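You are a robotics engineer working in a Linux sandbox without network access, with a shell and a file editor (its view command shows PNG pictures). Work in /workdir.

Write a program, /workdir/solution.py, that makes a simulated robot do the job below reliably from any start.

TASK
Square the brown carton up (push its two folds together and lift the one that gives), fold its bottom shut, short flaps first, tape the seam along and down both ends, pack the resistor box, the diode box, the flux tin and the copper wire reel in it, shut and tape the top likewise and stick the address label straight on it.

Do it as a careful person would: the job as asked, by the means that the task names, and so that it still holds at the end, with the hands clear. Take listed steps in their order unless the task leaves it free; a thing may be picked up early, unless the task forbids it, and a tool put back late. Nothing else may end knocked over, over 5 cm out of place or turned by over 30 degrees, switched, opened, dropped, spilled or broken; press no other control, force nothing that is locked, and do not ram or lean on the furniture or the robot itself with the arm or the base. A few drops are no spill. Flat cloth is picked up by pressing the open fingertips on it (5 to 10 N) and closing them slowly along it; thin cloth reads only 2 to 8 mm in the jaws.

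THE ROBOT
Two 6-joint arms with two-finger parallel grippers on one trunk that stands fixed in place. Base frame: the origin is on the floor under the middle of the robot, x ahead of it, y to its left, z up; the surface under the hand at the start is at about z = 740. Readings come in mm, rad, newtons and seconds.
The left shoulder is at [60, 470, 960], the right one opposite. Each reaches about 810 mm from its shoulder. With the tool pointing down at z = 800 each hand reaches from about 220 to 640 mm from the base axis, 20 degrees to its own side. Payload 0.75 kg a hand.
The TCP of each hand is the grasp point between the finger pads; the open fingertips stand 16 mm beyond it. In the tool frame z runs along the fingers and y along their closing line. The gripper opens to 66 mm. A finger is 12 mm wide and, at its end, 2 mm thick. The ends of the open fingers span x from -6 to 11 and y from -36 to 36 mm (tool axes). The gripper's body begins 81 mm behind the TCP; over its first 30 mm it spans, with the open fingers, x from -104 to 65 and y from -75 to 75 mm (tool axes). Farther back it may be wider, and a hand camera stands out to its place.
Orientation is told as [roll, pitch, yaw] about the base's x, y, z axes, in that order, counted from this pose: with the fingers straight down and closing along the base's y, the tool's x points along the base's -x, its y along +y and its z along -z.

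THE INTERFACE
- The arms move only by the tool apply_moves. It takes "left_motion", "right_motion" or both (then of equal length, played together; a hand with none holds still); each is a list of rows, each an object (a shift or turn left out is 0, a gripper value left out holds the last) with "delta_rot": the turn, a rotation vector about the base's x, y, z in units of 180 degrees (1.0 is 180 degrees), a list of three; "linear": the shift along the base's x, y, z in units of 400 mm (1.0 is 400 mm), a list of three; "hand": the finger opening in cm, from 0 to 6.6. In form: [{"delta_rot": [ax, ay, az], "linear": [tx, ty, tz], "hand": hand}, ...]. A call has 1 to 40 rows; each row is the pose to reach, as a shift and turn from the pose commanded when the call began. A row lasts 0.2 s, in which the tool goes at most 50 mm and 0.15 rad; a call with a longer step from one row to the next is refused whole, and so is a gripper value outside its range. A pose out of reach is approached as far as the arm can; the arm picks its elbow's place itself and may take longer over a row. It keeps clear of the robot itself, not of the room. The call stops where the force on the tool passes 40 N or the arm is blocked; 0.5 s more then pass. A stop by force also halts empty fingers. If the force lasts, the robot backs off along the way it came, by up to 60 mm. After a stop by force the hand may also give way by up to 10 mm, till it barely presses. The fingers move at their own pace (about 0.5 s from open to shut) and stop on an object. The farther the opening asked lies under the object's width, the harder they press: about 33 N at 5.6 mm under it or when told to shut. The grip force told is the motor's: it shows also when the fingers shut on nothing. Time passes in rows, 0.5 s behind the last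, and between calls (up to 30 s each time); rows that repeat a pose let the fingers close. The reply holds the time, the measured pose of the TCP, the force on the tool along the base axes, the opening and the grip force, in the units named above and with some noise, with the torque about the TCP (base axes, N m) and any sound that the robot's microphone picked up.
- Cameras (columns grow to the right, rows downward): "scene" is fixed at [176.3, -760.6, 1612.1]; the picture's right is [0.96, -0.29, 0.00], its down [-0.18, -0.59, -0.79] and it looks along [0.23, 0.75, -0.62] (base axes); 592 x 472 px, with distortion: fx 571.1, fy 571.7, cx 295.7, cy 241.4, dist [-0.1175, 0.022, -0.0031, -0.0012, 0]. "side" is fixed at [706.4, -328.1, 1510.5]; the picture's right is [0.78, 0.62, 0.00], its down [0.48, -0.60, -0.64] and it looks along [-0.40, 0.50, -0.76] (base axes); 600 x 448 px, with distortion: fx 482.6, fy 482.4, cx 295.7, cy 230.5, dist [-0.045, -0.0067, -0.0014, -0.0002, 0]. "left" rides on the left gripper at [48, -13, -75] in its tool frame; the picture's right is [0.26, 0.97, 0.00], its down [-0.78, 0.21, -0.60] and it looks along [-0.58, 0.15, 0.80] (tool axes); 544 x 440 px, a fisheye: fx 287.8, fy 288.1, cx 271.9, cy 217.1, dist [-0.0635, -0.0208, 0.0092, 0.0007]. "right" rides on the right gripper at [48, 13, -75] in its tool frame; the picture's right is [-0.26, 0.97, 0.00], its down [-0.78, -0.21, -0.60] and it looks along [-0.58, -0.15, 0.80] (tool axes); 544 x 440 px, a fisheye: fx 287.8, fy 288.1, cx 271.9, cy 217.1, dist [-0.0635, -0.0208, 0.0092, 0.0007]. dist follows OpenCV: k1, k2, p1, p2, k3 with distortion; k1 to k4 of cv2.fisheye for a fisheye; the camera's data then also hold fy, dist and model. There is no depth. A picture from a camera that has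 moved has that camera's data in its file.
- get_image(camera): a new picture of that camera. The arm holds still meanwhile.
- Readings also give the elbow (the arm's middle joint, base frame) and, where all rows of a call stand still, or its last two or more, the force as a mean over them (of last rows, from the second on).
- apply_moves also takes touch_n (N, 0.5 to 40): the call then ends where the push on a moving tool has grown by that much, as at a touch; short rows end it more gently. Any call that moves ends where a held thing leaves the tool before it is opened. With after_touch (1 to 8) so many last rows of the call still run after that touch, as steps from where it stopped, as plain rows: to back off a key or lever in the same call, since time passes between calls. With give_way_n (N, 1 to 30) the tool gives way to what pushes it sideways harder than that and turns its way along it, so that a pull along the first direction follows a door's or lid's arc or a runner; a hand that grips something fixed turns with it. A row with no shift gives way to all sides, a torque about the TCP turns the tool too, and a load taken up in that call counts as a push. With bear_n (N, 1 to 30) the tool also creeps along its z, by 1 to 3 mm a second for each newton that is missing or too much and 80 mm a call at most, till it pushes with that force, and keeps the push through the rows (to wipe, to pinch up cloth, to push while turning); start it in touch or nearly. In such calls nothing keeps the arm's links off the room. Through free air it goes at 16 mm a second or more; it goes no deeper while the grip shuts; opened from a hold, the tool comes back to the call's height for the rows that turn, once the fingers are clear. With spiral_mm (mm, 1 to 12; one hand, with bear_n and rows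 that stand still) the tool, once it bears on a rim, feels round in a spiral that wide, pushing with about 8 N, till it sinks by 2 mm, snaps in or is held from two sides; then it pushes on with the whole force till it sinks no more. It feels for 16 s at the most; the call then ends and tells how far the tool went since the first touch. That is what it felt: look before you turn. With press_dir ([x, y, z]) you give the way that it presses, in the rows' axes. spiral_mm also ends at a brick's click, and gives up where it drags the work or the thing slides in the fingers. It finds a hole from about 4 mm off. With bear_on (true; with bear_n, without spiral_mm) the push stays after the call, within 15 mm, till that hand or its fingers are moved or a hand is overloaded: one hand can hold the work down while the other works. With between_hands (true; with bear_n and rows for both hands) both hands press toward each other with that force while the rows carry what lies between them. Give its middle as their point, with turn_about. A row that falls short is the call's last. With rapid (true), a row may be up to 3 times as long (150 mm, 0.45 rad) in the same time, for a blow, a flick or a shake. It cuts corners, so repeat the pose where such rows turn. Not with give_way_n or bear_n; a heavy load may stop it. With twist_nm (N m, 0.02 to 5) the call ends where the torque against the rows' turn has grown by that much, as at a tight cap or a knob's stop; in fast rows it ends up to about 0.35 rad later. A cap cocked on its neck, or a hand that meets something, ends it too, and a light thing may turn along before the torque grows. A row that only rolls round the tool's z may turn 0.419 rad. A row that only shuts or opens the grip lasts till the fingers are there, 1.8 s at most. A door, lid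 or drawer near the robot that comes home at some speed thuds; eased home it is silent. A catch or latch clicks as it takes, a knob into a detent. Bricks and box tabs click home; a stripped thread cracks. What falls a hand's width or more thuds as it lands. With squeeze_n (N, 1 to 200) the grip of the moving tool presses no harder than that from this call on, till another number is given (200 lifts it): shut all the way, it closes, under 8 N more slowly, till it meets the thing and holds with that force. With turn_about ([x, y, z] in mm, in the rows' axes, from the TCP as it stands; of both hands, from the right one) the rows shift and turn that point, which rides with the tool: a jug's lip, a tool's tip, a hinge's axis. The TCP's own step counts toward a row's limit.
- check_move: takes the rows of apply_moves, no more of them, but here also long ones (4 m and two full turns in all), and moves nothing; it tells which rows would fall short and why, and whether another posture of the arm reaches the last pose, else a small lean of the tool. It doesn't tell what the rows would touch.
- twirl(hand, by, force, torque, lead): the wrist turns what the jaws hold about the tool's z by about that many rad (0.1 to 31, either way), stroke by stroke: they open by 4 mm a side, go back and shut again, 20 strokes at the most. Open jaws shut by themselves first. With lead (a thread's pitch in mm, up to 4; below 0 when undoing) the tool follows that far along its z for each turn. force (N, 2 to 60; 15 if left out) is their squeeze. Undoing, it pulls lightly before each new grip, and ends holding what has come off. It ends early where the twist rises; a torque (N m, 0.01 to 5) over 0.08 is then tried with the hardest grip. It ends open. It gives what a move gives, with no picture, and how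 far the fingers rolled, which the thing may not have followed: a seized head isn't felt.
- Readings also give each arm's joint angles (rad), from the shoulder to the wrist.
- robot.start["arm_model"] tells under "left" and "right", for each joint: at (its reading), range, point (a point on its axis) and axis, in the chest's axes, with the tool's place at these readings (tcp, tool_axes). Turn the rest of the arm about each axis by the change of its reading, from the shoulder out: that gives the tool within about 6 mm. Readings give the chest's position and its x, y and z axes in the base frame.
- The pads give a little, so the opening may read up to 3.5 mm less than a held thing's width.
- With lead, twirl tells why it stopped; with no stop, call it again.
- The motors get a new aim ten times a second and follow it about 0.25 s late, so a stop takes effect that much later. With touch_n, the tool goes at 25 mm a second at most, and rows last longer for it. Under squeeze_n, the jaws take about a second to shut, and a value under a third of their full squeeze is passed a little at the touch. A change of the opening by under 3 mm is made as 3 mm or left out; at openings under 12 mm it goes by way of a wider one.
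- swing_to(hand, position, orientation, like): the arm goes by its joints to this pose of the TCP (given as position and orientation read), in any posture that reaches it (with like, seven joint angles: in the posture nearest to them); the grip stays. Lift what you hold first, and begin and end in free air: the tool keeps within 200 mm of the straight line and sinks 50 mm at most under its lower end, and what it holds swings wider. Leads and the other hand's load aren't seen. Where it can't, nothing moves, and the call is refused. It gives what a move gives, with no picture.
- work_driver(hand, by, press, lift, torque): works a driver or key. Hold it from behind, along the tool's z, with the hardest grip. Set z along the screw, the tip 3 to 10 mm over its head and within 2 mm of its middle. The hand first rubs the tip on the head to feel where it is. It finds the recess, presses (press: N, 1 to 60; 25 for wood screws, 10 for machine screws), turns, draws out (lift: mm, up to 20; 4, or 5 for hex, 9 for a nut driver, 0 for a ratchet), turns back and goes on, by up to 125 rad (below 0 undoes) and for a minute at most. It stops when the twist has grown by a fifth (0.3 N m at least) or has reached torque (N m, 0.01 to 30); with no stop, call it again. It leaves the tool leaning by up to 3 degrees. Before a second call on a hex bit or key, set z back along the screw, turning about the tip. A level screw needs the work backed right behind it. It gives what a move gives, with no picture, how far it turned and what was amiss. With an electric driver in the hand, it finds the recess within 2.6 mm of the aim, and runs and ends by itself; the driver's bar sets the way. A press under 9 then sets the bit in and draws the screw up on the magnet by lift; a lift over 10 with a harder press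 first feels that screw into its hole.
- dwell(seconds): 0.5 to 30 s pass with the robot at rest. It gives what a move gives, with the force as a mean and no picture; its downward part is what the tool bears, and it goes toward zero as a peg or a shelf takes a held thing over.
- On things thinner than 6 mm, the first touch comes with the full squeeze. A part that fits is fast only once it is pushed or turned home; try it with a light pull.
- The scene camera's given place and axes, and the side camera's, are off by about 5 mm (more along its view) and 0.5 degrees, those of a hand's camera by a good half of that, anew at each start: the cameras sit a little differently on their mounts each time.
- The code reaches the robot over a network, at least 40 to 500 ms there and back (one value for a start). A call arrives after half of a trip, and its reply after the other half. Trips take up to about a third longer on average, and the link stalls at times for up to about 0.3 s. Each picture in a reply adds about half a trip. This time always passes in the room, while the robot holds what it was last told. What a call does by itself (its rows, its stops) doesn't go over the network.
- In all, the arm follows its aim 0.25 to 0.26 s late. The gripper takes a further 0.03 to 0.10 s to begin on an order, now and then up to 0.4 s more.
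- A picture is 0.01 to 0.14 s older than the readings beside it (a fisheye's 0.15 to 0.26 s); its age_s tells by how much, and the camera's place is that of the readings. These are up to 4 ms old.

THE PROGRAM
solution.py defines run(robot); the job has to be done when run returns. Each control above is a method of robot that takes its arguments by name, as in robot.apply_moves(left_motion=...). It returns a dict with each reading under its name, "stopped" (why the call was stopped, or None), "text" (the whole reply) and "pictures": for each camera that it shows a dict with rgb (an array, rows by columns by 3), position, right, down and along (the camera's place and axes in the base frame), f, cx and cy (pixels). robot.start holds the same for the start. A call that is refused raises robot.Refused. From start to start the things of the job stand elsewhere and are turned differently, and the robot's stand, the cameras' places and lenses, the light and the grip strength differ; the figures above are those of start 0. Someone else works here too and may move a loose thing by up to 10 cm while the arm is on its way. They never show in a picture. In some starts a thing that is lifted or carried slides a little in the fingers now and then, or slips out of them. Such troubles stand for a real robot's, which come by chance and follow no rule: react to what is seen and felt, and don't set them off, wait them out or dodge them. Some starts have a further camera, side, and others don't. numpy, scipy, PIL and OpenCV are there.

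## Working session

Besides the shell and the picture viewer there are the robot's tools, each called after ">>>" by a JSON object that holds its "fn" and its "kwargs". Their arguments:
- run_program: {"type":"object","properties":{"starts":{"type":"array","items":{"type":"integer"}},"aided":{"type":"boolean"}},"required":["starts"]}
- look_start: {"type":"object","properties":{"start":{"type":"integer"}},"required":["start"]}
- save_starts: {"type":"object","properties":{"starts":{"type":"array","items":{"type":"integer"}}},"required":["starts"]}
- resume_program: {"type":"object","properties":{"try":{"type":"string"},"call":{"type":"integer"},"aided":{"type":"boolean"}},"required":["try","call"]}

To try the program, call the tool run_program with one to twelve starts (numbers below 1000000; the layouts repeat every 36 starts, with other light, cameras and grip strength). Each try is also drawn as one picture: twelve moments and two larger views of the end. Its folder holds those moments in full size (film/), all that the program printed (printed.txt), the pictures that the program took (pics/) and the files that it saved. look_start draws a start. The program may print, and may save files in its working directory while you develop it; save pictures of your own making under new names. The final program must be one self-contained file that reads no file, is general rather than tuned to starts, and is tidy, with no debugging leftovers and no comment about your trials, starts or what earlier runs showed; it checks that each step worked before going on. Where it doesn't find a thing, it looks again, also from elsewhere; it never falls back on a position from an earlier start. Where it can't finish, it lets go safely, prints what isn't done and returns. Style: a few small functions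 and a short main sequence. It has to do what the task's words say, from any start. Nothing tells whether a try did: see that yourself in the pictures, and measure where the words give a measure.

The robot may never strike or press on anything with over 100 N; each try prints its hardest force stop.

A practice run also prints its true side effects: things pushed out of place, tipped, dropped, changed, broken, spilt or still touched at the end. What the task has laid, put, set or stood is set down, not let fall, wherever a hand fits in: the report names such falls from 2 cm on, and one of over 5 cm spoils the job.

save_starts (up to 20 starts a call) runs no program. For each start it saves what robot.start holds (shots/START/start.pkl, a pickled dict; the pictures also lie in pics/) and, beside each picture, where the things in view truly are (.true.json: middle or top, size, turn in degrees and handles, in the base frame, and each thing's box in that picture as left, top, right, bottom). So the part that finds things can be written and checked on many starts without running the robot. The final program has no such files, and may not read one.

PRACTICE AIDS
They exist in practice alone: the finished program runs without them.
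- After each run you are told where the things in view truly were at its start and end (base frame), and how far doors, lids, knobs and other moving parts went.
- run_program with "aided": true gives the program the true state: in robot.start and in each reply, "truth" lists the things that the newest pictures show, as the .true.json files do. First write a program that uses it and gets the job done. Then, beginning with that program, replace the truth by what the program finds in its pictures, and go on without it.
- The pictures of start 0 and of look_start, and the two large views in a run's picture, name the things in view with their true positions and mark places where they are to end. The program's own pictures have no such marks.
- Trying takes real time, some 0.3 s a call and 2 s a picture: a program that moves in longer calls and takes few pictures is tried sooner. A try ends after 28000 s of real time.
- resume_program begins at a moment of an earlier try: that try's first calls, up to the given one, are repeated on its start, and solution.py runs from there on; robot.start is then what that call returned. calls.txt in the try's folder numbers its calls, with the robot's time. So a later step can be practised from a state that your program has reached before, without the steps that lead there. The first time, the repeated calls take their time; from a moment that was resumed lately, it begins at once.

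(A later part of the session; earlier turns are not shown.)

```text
truly, at the end (base frame, mm): brown carton middle [425.0, 124.0, 792.0], turned -146.0 degrees; address label middle [396.0, 160.0, 845.0], turned -56.0 degrees; green banana plug middle [298.0, -175.0, 746.0], turned 90.0 degrees; red banana plug middle [360.0, -177.0, 746.0], turned 90.0 degrees; brown carton back top flap middle [356.0, 217.0, 843.0], turned to 90.1 degrees (shut 90.0, open 0.0); black banana plug middle [329.0, -142.0, 746.0], turned 90.0 degrees; brown carton left top flap middle [442.0, 226.0, 836.0], turned to 95.1 degrees (shut 90.0, open 0.0); yellow banana plug middle [422.0, -173.0, 746.0], turned 90.0 degrees; brown carton back wall middle [334.0, 249.0, 792.0], turned to 92.5 degrees (shut 90.0, open 0.0); blue banana plug middle [391.0, -139.0, 746.0], turned 90.0 degrees; brown carton left wall middle [473.0, 249.0, 792.0], turned to 87.5 degrees (shut 90.0, open 0.0); brown carton front top flap middle [404.0, 156.0, 843.0], turned to 90.5 degrees (shut 90.0, open 0.0); red tape gun middle [425.0, 590.0, 769.0], turned -4.0 degrees; brown carton right top flap middle [317.0, 147.0, 835.0], turned to 95.7 degrees (shut 90.0, open 0.0); brown carton right wall middle [286.0, 124.0, 792.0], turned to 87.5 degrees (shut 90.0, open 0.0); wiring chart middle [687.0, -340.0, 894.0], turned -90.0 degrees
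truly, parts that move: brown carton left bottom flap turns from 90 (shut) to 0 (open) degrees: 0 at the start, 0 to 166 on the way, 89.7 at the end; brown carton front bottom flap turns from 90 (shut) to 0 (open) degrees: 0 at the start, -1.5 to 90.6 on the way, 90 at the end; brown carton left wall turns from 90 (shut) to 0 (open) degrees: 2 at the start, 2 to 135 on the way, 87.5 at the end; brown carton back bottom flap turns from 90 (shut) to 0 (open) degrees: 0 at the start, -6.9 to 90.6 on the way, 90 at the end; brown carton back wall turns from 90 (shut) to 0 (open) degrees: 178 at the start, 45 to 178 on the way, 92.5 at the end; brown carton right bottom flap turns from 90 (shut) to 0 (open) degrees: -0 at the start, -0 to 165.1 on the way, 89.7 at the end; brown carton left top flap turns from 90 (shut) to 0 (open) degrees: 0 at the start, -5.1 to 166.4 on the way, 95.1 at the end; brown carton front top flap turns from 90 (shut) to 0 (open) degrees: 0 at the start, -91.8 to 90.5 on the way, 90.5 at the end
390 rips [3, 1, 3, 5, 2, 2]
419 bare []
785 rips [3, 1, 2, 5, 2, 3, 1]
814 bare []
845 DONE t1846

start 3003: the program ran to its end; ended at 1892 s after 881 calls; force stops 0; side effects: none; picture: runs/119_start3003/film.png
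truly, at the start (base frame, mm): resistor box middle [300.0, -3.0, 755.0], turned 63.0 degrees; brown carton inside top [414.0, 323.0, 818.0], turned -98.0 degrees; diode box middle [398.0, -7.0, 754.0], turned -88.0 degrees; flux tin middle [393.0, -95.0, 753.0], turned 74.0 degrees; copper wire reel middle [286.0, -109.0, 756.0], turned -88.0 degrees; address label middle [504.0, -41.0, 815.0], turned -86.0 degrees; brown carton front bottom flap middle [371.0, 330.0, 742.0], turned to 0.0 degrees (shut 90.0, open 0.0); brown carton left bottom flap middle [380.0, 364.0, 748.0], turned to 0.0 degrees (shut 90.0, open 0.0); brown carton back bottom flap middle [349.0, 181.0, 751.0], turned to 0.0 degrees (shut 90.0, open 0.0); brown carton right bottom flap middle [347.0, 146.0, 744.0], turned to -0.0 degrees (shut 90.0, open 0.0); brown carton left wall middle [464.0, 351.0, 748.0], turned to 2.0 degrees (shut 90.0, open 0.0); brown carton back wall middle [437.0, 168.0, 751.0], turned to 178.0 degrees (shut 90.0, open 0.0); black banana plug middle [279.0, -192.0, 746.0], turned 90.0 degrees; blue banana plug middle [341.0, -189.0, 746.0], turned 90.0 degrees; brown carton right wall middle [431.0, 133.0, 744.0], turned to 2.0 degrees (shut 90.0, open 0.0); label feeder middle [530.0, -39.0, 777.0], turned -86.0 degrees
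truly, at the end (base frame, mm): brown carton middle [425.0, 125.0, 792.0], turned -146.0 degrees; address label middle [397.0, 161.0, 845.0], turned -56.0 degrees; red banana plug middle [310.0, -227.0, 746.0], turned 90.0 degrees; green banana plug middle [248.0, -225.0, 746.0], turned 90.0 degrees; black banana plug middle [279.0, -192.0, 746.0], turned 90.0 degrees; yellow banana plug middle [372.0, -223.0, 746.0], turned 90.0 degrees; blue banana plug middle [341.0, -189.0, 746.0], turned 90.0 degrees; brown carton back top flap middle [355.0, 217.0, 843.0], turned to 90.2 degrees (shut 90.0, open 0.0); brown carton left top flap middle [442.0, 227.0, 835.0], turned to 96.9 degrees (shut 90.0, open 0.0); brown carton back wall middle [334.0, 249.0, 792.0], turned to 92.6 degrees (shut 90.0, open 0.0); red tape gun middle [436.0, 543.0, 769.0], turned -1.0 degrees; brown carton front top flap middle [404.0, 157.0, 843.0], turned to 90.5 degrees (shut 90.0, open 0.0); brown carton left wall middle [472.0, 249.0, 792.0], turned to 87.4 degrees (shut 90.0, open 0.0); brown carton right top flap middle [317.0, 147.0, 835.0], turned to 96.8 degrees (shut 90.0, open 0.0); wiring chart middle [637.0, -390.0, 894.0], turned -90.0 degrees; brown carton right wall middle [287.0, 124.0, 792.0], turned to 87.4 degrees (shut 90.0, open 0.0)
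truly, parts that move: brown carton front bottom flap turns from 90 (shut) to 0 (open) degrees: 0 at the start, -1.5 to 90.5 on the way, 90 at the end; brown carton left bottom flap turns from 90 (shut) to 0 (open) degrees: 0 at the start, 0 to 164 on the way, 89.7 at the end; brown carton back bottom flap turns from 90 (shut) to 0 (open) degrees: 0 at the start, -7.1 to 90.6 on the way, 90 at the end; brown carton right bottom flap turns from 90 (shut) to 0 (open) degrees: -0 at the start, -0 to 168.9 on the way, 89.7 at the end; brown carton left wall turns from 90 (shut) to 0 (open) degrees: 2 at the start, 2 to 135 on the way, 87.4 at the end; brown carton back wall turns from 90 (shut) to 0 (open) degrees: 178 at the start, 45 to 178 on the way, 92.6 at the end; brown carton right wall turns from 90 (shut) to 0 (open) degrees: 2 at the start, 2 to 135 on the way, 87.4 at the end; brown carton back top flap turns from 90 (shut) to 0 (open) degrees: 0 at the start, -95.8 to 90.5 on the way, 90.2 at the end
350 rips [3, 2, 2, 5, 2, 3]
380 bare []
534 pack the goods: it is not in the fingers
738 tape the seam: stopped in row 6 (left hand): the held thing left the tool; the commanded pose is now the measured one
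764 bare [ 0  1  2  3  4  5  6  7  8 11 13 14 15 16 17 18]
824 rips [4, 1, 2, 5, 2, 3, 1]
852 bare []
881 DONE t1892

start 3004: the program ran to its end; ended at 1744 s after 878 calls; force stops 0; side effects: none; picture: runs/119_start3004/film.png
truly, at the start (base frame, mm): resistor box middle [337.0, 94.0, 755.0], turned -112.0 degrees; brown carton inside top [427.0, 410.0, 818.0], turned -100.0 degrees; diode box middle [450.0, 80.0, 754.0], turned 122.0 degrees; flux tin middle [446.0, -62.0, 753.0], turned 159.0 degrees; copper wire reel middle [327.0, -60.0, 756.0], turned -68.0 degrees; address label middle [561.0, -16.0, 815.0], turned -116.0 degrees; brown carton left bottom flap middle [393.0, 451.0, 748.0], turned to 0.0 degrees (shut 90.0, open 0.0); brown carton front bottom flap middle [383.0, 418.0, 742.0], turned to 0.0 degrees (shut 90.0, open 0.0); brown carton left wall middle [477.0, 437.0, 748.0], turned to 2.0 degrees (shut 90.0, open 0.0); brown carton back bottom flap middle [357.0, 270.0, 751.0], turned to 0.0 degrees (shut 90.0, open 0.0); brown carton back wall middle [444.0, 254.0, 751.0], turned to 178.0 degrees (shut 90.0, open 0.0); brown carton right bottom flap middle [355.0, 235.0, 744.0], turned to -0.0 degrees (shut 90.0, open 0.0); red tape gun middle [445.0, 603.0, 769.0], turned -1.0 degrees; brown carton left top flap middle [560.0, 422.0, 748.0], turned to 0.0 degrees (shut 90.0, open 0.0); brown carton right wall middle [438.0, 220.0, 744.0], turned to 2.0 degrees (shut 90.0, open 0.0); brown carton front top flap middle [558.0, 386.0, 742.0], turned to 0.0 degrees (shut 90.0, open 0.0)
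truly, at the end (base frame, mm): brown carton middle [421.0, 127.0, 792.0], turned -145.0 degrees; resistor box middle [370.0, 145.0, 761.0], turned -55.0 degrees; copper wire reel middle [369.0, 234.0, 762.0], turned 44.0 degrees; address label middle [395.0, 159.0, 845.0], turned -54.0 degrees; green banana plug middle [298.0, -174.0, 746.0], turned 90.0 degrees; red banana plug middle [360.0, -176.0, 746.0], turned 90.0 degrees; brown carton back top flap middle [350.0, 218.0, 843.0], turned to 90.3 degrees (shut 90.0, open 0.0); black banana plug middle [329.0, -141.0, 746.0], turned 90.0 degrees; yellow banana plug middle [422.0, -172.0, 746.0], turned 90.0 degrees; brown carton left top flap middle [436.0, 229.0, 834.0], turned to 98.0 degrees (shut 90.0, open 0.0); blue banana plug middle [391.0, -138.0, 746.0], turned 90.0 degrees; brown carton back wall middle [328.0, 249.0, 792.0], turned to 92.6 degrees (shut 90.0, open 0.0); brown carton left wall middle [466.0, 252.0, 792.0], turned to 87.4 degrees (shut 90.0, open 0.0); brown carton front top flap middle [399.0, 158.0, 843.0], turned to 90.5 degrees (shut 90.0, open 0.0); brown carton right top flap middle [313.0, 147.0, 834.0], turned to 98.3 degrees (shut 90.0, open 0.0); red tape gun middle [448.0, 603.0, 769.0], turned -1.0 degrees
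truly, parts that move: brown carton left bottom flap turns from 90 (shut) to 0 (open) degrees: 0 at the start, 0 to 172 on the way, 89.7 at the end; brown carton front bottom flap turns from 90 (shut) to 0 (open) degrees: 0 at the start, -1.5 to 90.6 on the way, 90 at the end; brown carton left wall turns from 90 (shut) to 0 (open) degrees: 2 at the start, 2 to 135 on the way, 87.4 at the end; brown carton back bottom flap turns from 90 (shut) to 0 (open) degrees: 0 at the start, -7.6 to 90.6 on the way, 90 at the end; brown carton back wall turns from 90 (shut) to 0 (open) degrees: 178 at the start, 45 to 178 on the way, 92.6 at the end; brown carton right bottom flap turns from 90 (shut) to 0 (open) degrees: -0 at the start, -0 to 168.1 on the way, 89.8 at the end; brown carton left top flap turns from 90 (shut) to 0 (open) degrees: 0 at the start, -8.3 to 164.2 on the way, 98 at the end; brown carton right wall turns from 90 (shut) to 0 (open) degrees: 2 at the start, 2 to 135 on the way, 87.4 at the end
111 move the resistor box out of the way: it is not where it was put
410 rips [2, 4, 1, 1, 1, 5, 1, 1, 2]
438 bare []
821 rips [3, 1, 1, 1, 5, 2, 3, 1]
849 bare []
878 DONE t1744

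start 3005: the program ran to its end; ended at 2058 s after 896 calls; force stops 0; side effects: none; picture: runs/119_start3005/film.png
truly, at the start (base frame, mm): resistor box middle [407.0, 38.0, 755.0], turned -97.0 degrees; brown carton inside top [458.0, 343.0, 818.0], turned -87.0 degrees; diode box middle [493.0, 31.0, 754.0], turned 30.0 degrees; flux tin middle [467.0, -61.0, 753.0], turned -115.0 degrees; copper wire reel middle [352.0, -98.0, 756.0], turned -175.0 degrees; address label middle [610.0, -43.0, 815.0], turned -72.0 degrees; brown carton left bottom flap middle [417.0, 376.0, 748.0], turned to 0.0 degrees (shut 90.0, open 0.0); brown carton front bottom flap middle [414.0, 341.0, 742.0], turned to 0.0 degrees (shut 90.0, open 0.0); brown carton left wall middle [501.0, 380.0, 748.0], turned to 2.0 degrees (shut 90.0, open 0.0); brown carton back bottom flap middle [421.0, 191.0, 751.0], turned to 0.0 degrees (shut 90.0, open 0.0); brown carton back wall middle [510.0, 195.0, 751.0], turned to 178.0 degrees (shut 90.0, open 0.0); brown carton left top flap middle [586.0, 383.0, 748.0], turned to 0.0 degrees (shut 90.0, open 0.0); brown carton right wall middle [511.0, 159.0, 744.0], turned to 2.0 degrees (shut 90.0, open 0.0); brown carton front top flap middle [592.0, 349.0, 742.0], turned to 0.0 degrees (shut 90.0, open 0.0); red tape gun middle [485.0, 555.0, 769.0], turned 0.0 degrees; brown carton back top flap middle [598.0, 199.0, 751.0], turned to 0.0 degrees (shut 90.0, open 0.0)
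truly, at the end (base frame, mm): brown carton middle [423.0, 129.0, 792.0], turned -145.0 degrees; address label middle [396.0, 160.0, 845.0], turned -56.0 degrees; green banana plug middle [348.0, -225.0, 746.0], turned 90.0 degrees; black banana plug middle [379.0, -192.0, 746.0], turned 90.0 degrees; red banana plug middle [410.0, -227.0, 746.0], turned 90.0 degrees; brown carton back top flap middle [352.0, 220.0, 843.0], turned to 90.3 degrees (shut 90.0, open 0.0); brown carton left top flap middle [438.0, 231.0, 834.0], turned to 97.3 degrees (shut 90.0, open 0.0); brown carton back wall middle [330.0, 251.0, 792.0], turned to 92.5 degrees (shut 90.0, open 0.0); blue banana plug middle [441.0, -189.0, 746.0], turned 90.0 degrees; yellow banana plug middle [472.0, -223.0, 746.0], turned 90.0 degrees; brown carton left wall middle [468.0, 254.0, 792.0], turned to 87.5 degrees (shut 90.0, open 0.0); brown carton front top flap middle [401.0, 160.0, 843.0], turned to 90.5 degrees (shut 90.0, open 0.0); brown carton right top flap middle [314.0, 149.0, 832.0], turned to 101.4 degrees (shut 90.0, open 0.0); red tape gun middle [487.0, 556.0, 769.0], turned 0.0 degrees; brown carton right wall middle [284.0, 126.0, 792.0], turned to 87.5 degrees (shut 90.0, open 0.0)
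truly, parts that move: brown carton left bottom flap turns from 90 (shut) to 0 (open) degrees: 0 at the start, 0 to 171.7 on the way, 89.7 at the end; brown carton front bottom flap turns from 90 (shut) to 0 (open) degrees: 0 at the start, -2.5 to 90.6 on the way, 90 at the end; brown carton left wall turns from 90 (shut) to 0 (open) degrees: 2 at the start, 2 to 135 on the way, 87.5 at the end; brown carton back bottom flap turns from 90 (shut) to 0 (open) degrees: 0 at the start, -8.6 to 90.7 on the way, 90 at the end; brown carton back wall turns from 90 (shut) to 0 (open) degrees: 178 at the start, 45 to 178 on the way, 92.5 at the end; brown carton left top flap turns from 90 (shut) to 0 (open) degrees: 0 at the start, -8.5 to 168.2 on the way, 97.3 at the end; brown carton right wall turns from 90 (shut) to 0 (open) degrees: 2 at the start, 2 to 135 on the way, 87.5 at the end; brown carton front top flap turns from 90 (shut) to 0 (open) degrees: 0 at the start, -94.9 to 90.5 on the way, 90.5 at the end
122 move the diode box out of the way: it is not in the fingers
436 rips [4, 1, 2, 5, 2, 2]
464 bare []
831 rips [4, 1, 1, 5, 1, 1, 4]
861 bare []
896 DONE t2058

start 3006: the program ran to its end; ended at 1611 s after 799 calls; force stops 0; side effects: none; picture: runs/119_start3006/film.png
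truly, at the start (base frame, mm): resistor box middle [325.0, 7.0, 755.0], turned -105.0 degrees; brown carton inside top [364.0, 343.0, 818.0], turned -98.0 degrees; diode box middle [444.0, 5.0, 754.0], turned 0.0 degrees; flux tin middle [417.0, -90.0, 753.0], turned -132.0 degrees; copper wire reel middle [336.0, -118.0, 756.0], turned -172.0 degrees; address label middle [542.0, -64.0, 815.0], turned -73.0 degrees; brown carton left bottom flap middle [329.0, 383.0, 748.0], turned to 0.0 degrees (shut 90.0, open 0.0); brown carton front bottom flap middle [320.0, 349.0, 742.0], turned to 0.0 degrees (shut 90.0, open 0.0); brown carton left wall middle [413.0, 372.0, 748.0], turned to 2.0 degrees (shut 90.0, open 0.0); brown carton back bottom flap middle [299.0, 201.0, 751.0], turned to 0.0 degrees (shut 90.0, open 0.0); brown carton back wall middle [387.0, 188.0, 751.0], turned to 178.0 degrees (shut 90.0, open 0.0); brown carton left top flap middle [497.0, 360.0, 748.0], turned to 0.0 degrees (shut 90.0, open 0.0); brown carton right bottom flap middle [298.0, 165.0, 744.0], turned to -0.0 degrees (shut 90.0, open 0.0); brown carton front top flap middle [496.0, 324.0, 742.0], turned to 0.0 degrees (shut 90.0, open 0.0); brown carton right wall middle [382.0, 153.0, 744.0], turned to 2.0 degrees (shut 90.0, open 0.0); wiring chart middle [687.0, -390.0, 894.0], turned -90.0 degrees
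truly, at the end (base frame, mm): brown carton middle [415.0, 124.0, 792.0], turned -146.0 degrees; diode box middle [419.0, 170.0, 760.0], turned -54.0 degrees; flux tin middle [318.0, 202.0, 760.0], turned 24.0 degrees; address label middle [386.0, 160.0, 845.0], turned -56.0 degrees; green banana plug middle [298.0, -225.0, 746.0], turned 90.0 degrees; red banana plug middle [360.0, -227.0, 746.0], turned 90.0 degrees; black banana plug middle [329.0, -192.0, 746.0], turned 90.0 degrees; brown carton back top flap middle [345.0, 216.0, 843.0], turned to 90.1 degrees (shut 90.0, open 0.0); blue banana plug middle [391.0, -189.0, 746.0], turned 90.0 degrees; yellow banana plug middle [422.0, -223.0, 746.0], turned 90.0 degrees; brown carton left top flap middle [432.0, 226.0, 835.0], turned to 96.7 degrees (shut 90.0, open 0.0); brown carton back wall middle [324.0, 248.0, 792.0], turned to 92.6 degrees (shut 90.0, open 0.0); brown carton front top flap middle [393.0, 156.0, 843.0], turned to 90.5 degrees (shut 90.0, open 0.0); brown carton left wall middle [462.0, 248.0, 792.0], turned to 87.4 degrees (shut 90.0, open 0.0); brown carton right top flap middle [307.0, 146.0, 835.0], turned to 95.8 degrees (shut 90.0, open 0.0); red tape gun middle [492.0, 543.0, 769.0], turned -1.0 degrees
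truly, parts that move: brown carton left bottom flap turns from 90 (shut) to 0 (open) degrees: 0 at the start, 0 to 165.6 on the way, 89.7 at the end; brown carton front bottom flap turns from 90 (shut) to 0 (open) degrees: 0 at the start, -3.2 to 90.5 on the way, 90 at the end; brown carton left wall turns from 90 (shut) to 0 (open) degrees: 2 at the start, 2 to 135 on the way, 87.4 at the end; brown carton back bottom flap turns from 90 (shut) to 0 (open) degrees: 0 at the start, -8.5 to 90.6 on the way, 90 at the end; brown carton back wall turns from 90 (shut) to 0 (open) degrees: 178 at the start, 45 to 178 on the way, 92.6 at the end; brown carton left top flap turns from 90 (shut) to 0 (open) degrees: 0 at the start, -7.5 to 162.5 on the way, 96.7 at the end; brown carton right bottom flap turns from 90 (shut) to 0 (open) degrees: -0 at the start, -0 to 167.7 on the way, 89.8 at the end; brown carton front top flap turns from 90 (shut) to 0 (open) degrees: 0 at the start, -94.7 to 90.5 on the way, 90.5 at the end
343 rips [4, 1, 2, 5, 1, 1, 3]
371 bare []
736 rips [4, 1, 2, 5, 2, 4]
765 bare []
799 DONE t1610

start 3007: the program ran to its end; ended at 1962 s after 936 calls; force stops 0; side effects: none; picture: runs/119_start3007/film.png
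truly, at the start (base frame, mm): resistor box middle [322.0, 28.0, 755.0], turned -10.0 degrees; brown carton inside top [393.0, 340.0, 818.0], turned -87.0 degrees; diode box middle [447.0, 18.0, 754.0], turned -138.0 degrees; flux tin middle [478.0, -73.0, 753.0], turned -55.0 degrees; copper wire reel middle [348.0, -57.0, 756.0], turned 129.0 degrees; address label middle [589.0, -52.0, 815.0], turned -71.0 degrees; brown carton left bottom flap middle [351.0, 374.0, 748.0], turned to 0.0 degrees (shut 90.0, open 0.0); brown carton front bottom flap middle [349.0, 338.0, 742.0], turned to 0.0 degrees (shut 90.0, open 0.0); brown carton left wall middle [436.0, 378.0, 748.0], turned to 2.0 degrees (shut 90.0, open 0.0); red tape gun middle [428.0, 538.0, 769.0], turned -1.0 degrees; brown carton left top flap middle [521.0, 381.0, 748.0], turned to 0.0 degrees (shut 90.0, open 0.0); brown carton front top flap middle [526.0, 346.0, 742.0], turned to 0.0 degrees (shut 90.0, open 0.0); brown carton back bottom flap middle [356.0, 189.0, 751.0], turned to 0.0 degrees (shut 90.0, open 0.0); brown carton right bottom flap middle [361.0, 154.0, 744.0], turned to -0.0 degrees (shut 90.0, open 0.0); black banana plug middle [329.0, -191.0, 746.0], turned 90.0 degrees; brown carton back wall middle [444.0, 193.0, 751.0], turned to 178.0 degrees (shut 90.0, open 0.0)
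truly, at the end (base frame, mm): brown carton middle [422.0, 120.0, 792.0], turned -146.0 degrees; address label middle [394.0, 153.0, 845.0], turned -56.0 degrees; green banana plug middle [298.0, -224.0, 746.0], turned 90.0 degrees; red banana plug middle [360.0, -226.0, 746.0], turned 90.0 degrees; black banana plug middle [329.0, -191.0, 746.0], turned 90.0 degrees; blue banana plug middle [391.0, -188.0, 746.0], turned 90.0 degrees; brown carton back top flap middle [352.0, 212.0, 843.0], turned to 90.3 degrees (shut 90.0, open 0.0); yellow banana plug middle [422.0, -222.0, 746.0], turned 90.0 degrees; brown carton left top flap middle [438.0, 222.0, 834.0], turned to 97.8 degrees (shut 90.0, open 0.0); brown carton back wall middle [331.0, 243.0, 792.0], turned to 92.6 degrees (shut 90.0, open 0.0); red tape gun middle [430.0, 537.0, 769.0], turned -1.0 degrees; brown carton left wall middle [469.0, 244.0, 792.0], turned to 87.4 degrees (shut 90.0, open 0.0); brown carton front top flap middle [400.0, 151.0, 843.0], turned to 90.5 degrees (shut 90.0, open 0.0); brown carton right top flap middle [314.0, 141.0, 833.0], turned to 99.2 degrees (shut 90.0, open 0.0); brown carton right wall middle [283.0, 119.0, 792.0], turned to 87.4 degrees (shut 90.0, open 0.0); wiring chart middle [688.0, -390.0, 894.0], turned -90.0 degrees
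truly, parts that move: brown carton left bottom flap turns from 90 (shut) to 0 (open) degrees: 0 at the start, 0 to 171.1 on the way, 89.7 at the end; brown carton front bottom flap turns from 90 (shut) to 0 (open) degrees: 0 at the start, -1.5 to 90.6 on the way, 90 at the end; brown carton left wall turns from 90 (shut) to 0 (open) degrees: 2 at the start, 2 to 135 on the way, 87.4 at the end; brown carton left top flap turns from 90 (shut) to 0 (open) degrees: 0 at the start, -8.7 to 167.7 on the way, 97.8 at the end; brown carton front top flap turns from 90 (shut) to 0 (open) degrees: 0 at the start, -96.8 to 90.5 on the way, 90.5 at the end; brown carton back bottom flap turns from 90 (shut) to 0 (open) degrees: 0 at the start, -7.7 to 90.6 on the way, 90 at the end; brown carton right bottom flap turns from 90 (shut) to 0 (open) degrees: -0 at the start, -0 to 169.6 on the way, 89.7 at the end; brown carton back wall turns from 90 (shut) to 0 (open) degrees: 178 at the start, 45 to 178 on the way, 92.6 at the end
201 square the carton up: a fingertip slides over its fold
443 rips [2, 4, 1, 1, 2, 4, 1, 2]
471 bare []
872 rips [3, 1, 2, 5, 2, 3]
901 bare []
936 DONE t1962

start 3008: the program ran to its end; ended at 1942 s after 903 calls; force stops 0; side effects: none; picture: runs/119_start3008/film.png
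truly, at the start (base frame, mm): resistor box middle [341.0, 6.0, 755.0], turned -85.0 degrees; brown carton inside top [357.0, 352.0, 818.0], turned -91.0 degrees; diode box middle [430.0, -1.0, 754.0], turned 12.0 degrees; flux tin middle [426.0, -81.0, 753.0], turned 2.0 degrees; copper wire reel middle [338.0, -101.0, 756.0], turned 170.0 degrees; address label middle [549.0, 13.0, 815.0], turned -102.0 degrees; brown carton right bottom flap middle [313.0, 167.0, 744.0], turned to -0.0 degrees (shut 90.0, open 0.0); brown carton back bottom flap middle [310.0, 203.0, 751.0], turned to 0.0 degrees (shut 90.0, open 0.0); brown carton right wall middle [398.0, 166.0, 744.0], turned to 2.0 degrees (shut 90.0, open 0.0); brown carton back wall middle [399.0, 201.0, 751.0], turned to 178.0 degrees (shut 90.0, open 0.0); brown carton left bottom flap middle [317.0, 388.0, 748.0], turned to 0.0 degrees (shut 90.0, open 0.0); brown carton left wall middle [402.0, 386.0, 748.0], turned to 2.0 degrees (shut 90.0, open 0.0); black banana plug middle [329.0, -192.0, 746.0], turned 90.0 degrees; brown carton right top flap middle [483.0, 165.0, 744.0], turned to -0.0 degrees (shut 90.0, open 0.0); brown carton front bottom flap middle [312.0, 352.0, 742.0], turned to 0.0 degrees (shut 90.0, open 0.0); blue banana plug middle [391.0, -189.0, 746.0], turned 90.0 degrees
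truly, at the end (base frame, mm): brown carton middle [423.0, 125.0, 792.0], turned -146.0 degrees; address label middle [393.0, 162.0, 845.0], turned -55.0 degrees; green banana plug middle [298.0, -225.0, 746.0], turned 90.0 degrees; red banana plug middle [360.0, -227.0, 746.0], turned 90.0 degrees; black banana plug middle [329.0, -192.0, 746.0], turned 90.0 degrees; brown carton back top flap middle [353.0, 217.0, 843.0], turned to 90.1 degrees (shut 90.0, open 0.0); blue banana plug middle [391.0, -189.0, 746.0], turned 90.0 degrees; yellow banana plug middle [422.0, -223.0, 746.0], turned 90.0 degrees; brown carton left top flap middle [439.0, 227.0, 837.0], turned to 93.5 degrees (shut 90.0, open 0.0); brown carton back wall middle [332.0, 248.0, 792.0], turned to 92.4 degrees (shut 90.0, open 0.0); red tape gun middle [437.0, 543.0, 769.0], turned 0.0 degrees; brown carton left wall middle [470.0, 250.0, 792.0], turned to 87.6 degrees (shut 90.0, open 0.0); brown carton front top flap middle [402.0, 156.0, 843.0], turned to 90.4 degrees (shut 90.0, open 0.0); brown carton right top flap middle [316.0, 146.0, 835.0], turned to 96.8 degrees (shut 90.0, open 0.0); brown carton right wall middle [285.0, 124.0, 792.0], turned to 87.6 degrees (shut 90.0, open 0.0); wiring chart middle [687.0, -390.0, 894.0], turned -90.0 degrees
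truly, parts that move: brown carton right bottom flap turns from 90 (shut) to 0 (open) degrees: -0 at the start, -0 to 163.2 on the way, 89.7 at the end; brown carton back bottom flap turns from 90 (shut) to 0 (open) degrees: 0 at the start, -7 to 90.5 on the way, 90 at the end; brown carton right wall turns from 90 (shut) to 0 (open) degrees: 2 at the start, 2 to 135 on the way, 87.6 at the end; brown carton back wall turns from 90 (shut) to 0 (open) degrees: 178 at the start, 45 to 178 on the way, 92.4 at the end; brown carton left bottom flap turns from 90 (shut) to 0 (open) degrees: 0 at the start, 0 to 163.1 on the way, 89.7 at the end; brown carton left wall turns from 90 (shut) to 0 (open) degrees: 2 at the start, 2 to 135 on the way, 87.6 at the end; brown carton right top flap turns from 90 (shut) to 0 (open) degrees: -0 at the start, -0 to 166 on the way, 96.8 at the end; brown carton front bottom flap turns from 90 (shut) to 0 (open) degrees: 0 at the start, 0 to 90.5 on the way, 90 at the end
302 tape the seam: stopped in row 11 (left hand): the held thing left the tool; the commanded pose is now the measured one
326 bare [ 0  1  2  3  4  5  6  8 13 14 15 16 17 18]
388 rips [4, 1, 3, 5, 2, 2]
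416 bare []
504 pack the goods: it is not in the fingers
676 pack the goods: a pose was out of reach
845 rips [5, 1, 2, 5, 2, 3]
873 bare []
903 DONE t1942
```

```bash
cd /workdir; cp -r src src_c18a; cat gl.sh d.sh; ls runs/119_start3000 runs/119_start3000/film; ./gl.sh 119 3000 | cut -c1-200 | sed -n 1,80p
```

```text
#!/bin/bash
./d.sh $1 ${2:-11} 0 3000 | grep "DROPPED\|gun TRUE\|PRINT\|stopped\|slide.*79[0-9] \|slide.*8[2-5][0-9] " | sed 's/return_gun/rg/; s/take_gun.reach_gun/tr/' | cut -c1-120 | head -60
#!/bin/bash
# d.sh RUN START FROM TO [grep -v pattern]
awk -v a=$3 -v b=$4 '$1>=a && $1<=b' /workdir/runs/$1_start$2/dev.txt | sed -E 's/ +\. / /; s/(clear_table|square_up|pack_all|stand_on_top|stand_on_bottom)\///; s/ +$//' | cut -c1-170
runs/119_start3000:
calls.txt
dev.txt
film
film.png
log.pkl
pics
printed.txt
solution.py
states.pkl

runs/119_start3000/film:
00_0s.png
01_56s.png
02_119s.png
03_175s.png
04_298s.png
05_457s.png
06_697s.png
07_919s.png
08_1130s.png
09_1321s.png
10_1628s.png
11_1928s.png
72 find_things/find_gun gun TRUE 444,600,769 y0 t0 GOT 430,602,769 y1 f1 q155 1.1s
147 lay_ready/drag/slide t315 l 432,328,854 e3,-3,-1 F1,0,3 w20
155 lay_ready/drag/slide t326 l 368,286,848 e0,2,0 F0,0,-3 w20
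266 push_shorts_singly/crease t538 l 482,228,889 e0,0,-3 F3,0,-1 w12 stopped in row 1 (left hand): the held thing left t
267 push_shorts_singly/crease t539 l 482,229,889 e0,0,0 F-2,-1,3 w12 stopped (left hand): the held thing left the tool; 
286 fold_shorts/crease t576 l 311,100,887 e0,0,-1 F-1,2,1 w12 stopped in row 2 (left hand): the held thing left the tool
287 fold_shorts/crease t577 l 311,100,887 e0,0,0 F1,0,1 w14 stopped (left hand): the held thing left the tool; the comma
288 fold_shorts/crease t578 r 288,-301,1027 e0,0,0 F-1,-1,-1 w66 stopped (left hand): the held thing left the tool; the 
329 tape/tr/find_gun gun TRUE None GOT 432,595,769 y3 f1 q160 4.5s
377 PRINT rips [2, 6, 1, 2, 5, 2, 3]
384 tape/rg/put_gun_back t792 l 559,586,1099 e2,2,-81 F-2,0,-1 w0 stopped in row 12 (left hand): the held thing left the
386 PRINT put the tape gun back: stopped in row 12 (left hand): the held thing left the tool; the commanded pose is now 
397 tape/rg/is_home/find_gun gun TRUE 504,546,789 y-46 t90 GOT None q27 9.1s
400 tape/rg/is_home/find_gun gun TRUE 504,546,789 y-46 t90 GOT None q17 8.4s
403 tape/rg/is_home/find_gun gun TRUE 504,546,789 y-46 t90 GOT 493,562,785 y-29 f0 q81 8.4s
406 tape/rg/tr/find_gun gun TRUE 504,546,789 y-46 t90 GOT 506,554,785 y-37 f0 q87 9.1s
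407 tape/rg/tr/slide t857 r 290,-299,1032 e0,-1,-2 F-3,-2,-1 w20
413 tape/rg/tr/slide t867 l 579,586,799 e-1,-1,1 F2,-1,2 w20
414 tape/rg/tr/slide t869 l 579,586,796 e-1,-1,1 F0,0,2 w20
419 tape/rg/tr/find_gun gun TRUE 508,550,789 y-44 t90 GOT 510,560,785 y-27 f0 q71 9.2s
427 tape/rg/tr/slide t900 l 575,602,799 e1,2,-2 F1,0,2 w20
432 tape/rg/tr/find_gun gun TRUE 511,552,789 y-43 t90 GOT 516,568,785 y-28 f0 q67 6.7s
438 tape/rg/tr/slide t923 l 581,610,798 e1,-1,-1 F2,1,3 w20
443 tape/rg/tr/find_gun gun TRUE 513,555,789 y-42 t90 GOT 518,570,785 y-27 f0 q70 4.1s
450 tape/rg/tr/slide t946 l 585,610,799 e-1,3,1 F1,0,1 w20
451 tape/rg/tr/slide t947 l 585,610,796 e0,3,1 F2,1,2 w20
456 tape/rg/tr/find_gun gun TRUE 517,559,789 y-40 t90 GOT 520,573,785 y-27 f0 q72 4.5s
461 tape/rg/tr/slide t967 l 588,615,820 e-2,0,-3 F-5,-1,0 w20
466 tape/rg/tr/slide t972 l 585,616,798 e1,-1,-1 F1,0,2 w20
471 tape/rg/tr/find_gun gun TRUE 520,563,789 y-39 t90 GOT 522,576,785 y-26 f0 q74 4.1s
478 tape/rg/tr/slide t994 l 588,618,795 e-1,1,2 F-3,0,1 w20
483 tape/rg/tr/find_gun gun TRUE 524,566,789 y-38 t90 GOT 527,582,785 y-24 f0 q78 4.9s
489 tape/rg/tr/slide t1018 l 589,628,798 e1,0,2 F1,0,2 w20
490 tape/rg/tr/slide t1019 l 589,628,795 e1,0,2 F1,0,2 w20
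495 tape/rg/tr/find_gun gun TRUE 526,566,789 y-41 t90 GOT 530,581,785 y-27 f0 q73 8.2s
504 tape/rg/tr/slide t1050 l 593,625,798 e2,-1,0 F-3,-1,2 w20
506 PRINT Not done: pick the fallen tape gun up.
518 PRINT bare []
838 tape/tr/find_gun gun TRUE 528,568,789 y-41 t90 GOT 531,581,785 y-28 f0 q71 4.8s
850 tape/tr/find_gun gun TRUE 528,568,789 y-41 t90 GOT 531,581,785 y-28 f0 q75 4.7s
852 tape/tr/slide t1750 l 595,622,820 e2,1,-3 F1,0,2 w20
858 tape/tr/slide t1757 l 600,622,796 e-3,1,1 F2,0,2 w20
863 tape/tr/find_gun gun TRUE 531,571,789 y-40 t90 GOT 535,587,785 y-26 f0 q71 4.7s
870 tape/tr/slide t1782 l 601,631,799 e-2,1,-2 F2,0,2 w20
875 tape/tr/find_gun gun TRUE 531,571,789 y-40 t90 GOT 534,586,785 y-26 f0 q75 4.6s
882 tape/tr/slide t1809 l 600,628,798 e0,1,-1 F1,0,2 w20
887 tape/tr/find_gun gun TRUE 531,571,789 y-41 t90 GOT 535,586,785 y-26 f0 q76 4.8s
888 tape/tr/slide t1830 l 599,630,904 e1,0,-2 F-6,0,0 w20
889 tape/tr/slide t1832 l 598,631,817 e1,-1,0 F3,0,3 w20
890 tape/tr/slide t1833 l 600,630,816 e0,0,1 F-6,-1,1 w20
891 tape/tr/slide t1834 l 601,631,809 e-1,-1,-1 F1,-1,2 w20
892 tape/tr/slide t1835 l 600,631,804 e0,-1,0 F1,0,2 w20
893 tape/tr/slide t1836 l 599,630,798 e2,0,2 F-2,-1,3 w20
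894 tape/tr/slide t1837 l 597,630,795 e3,0,2 F-2,-1,2 w20
895 tape/tr/slide t1841 l 554,540,865 e1,0,2 F5,0,-2 w20
896 tape/tr/slide t1842 l 556,538,967 e0,2,0 F0,-1,-2 w20
899 tape/tr/find_gun gun TRUE 533,572,789 y-40 t90 GOT 536,588,785 y-26 f0 q76 5.0s
900 tape/tr/slide t1858 l 600,631,903 e1,0,-1 F-7,-1,1 w20
901 tape/tr/slide t1860 l 597,632,820 e4,0,-3 F2,0,2 w20
907 tape/tr/slide t1866 l 604,632,797 e-2,-1,0 F1,-1,1 w20
```

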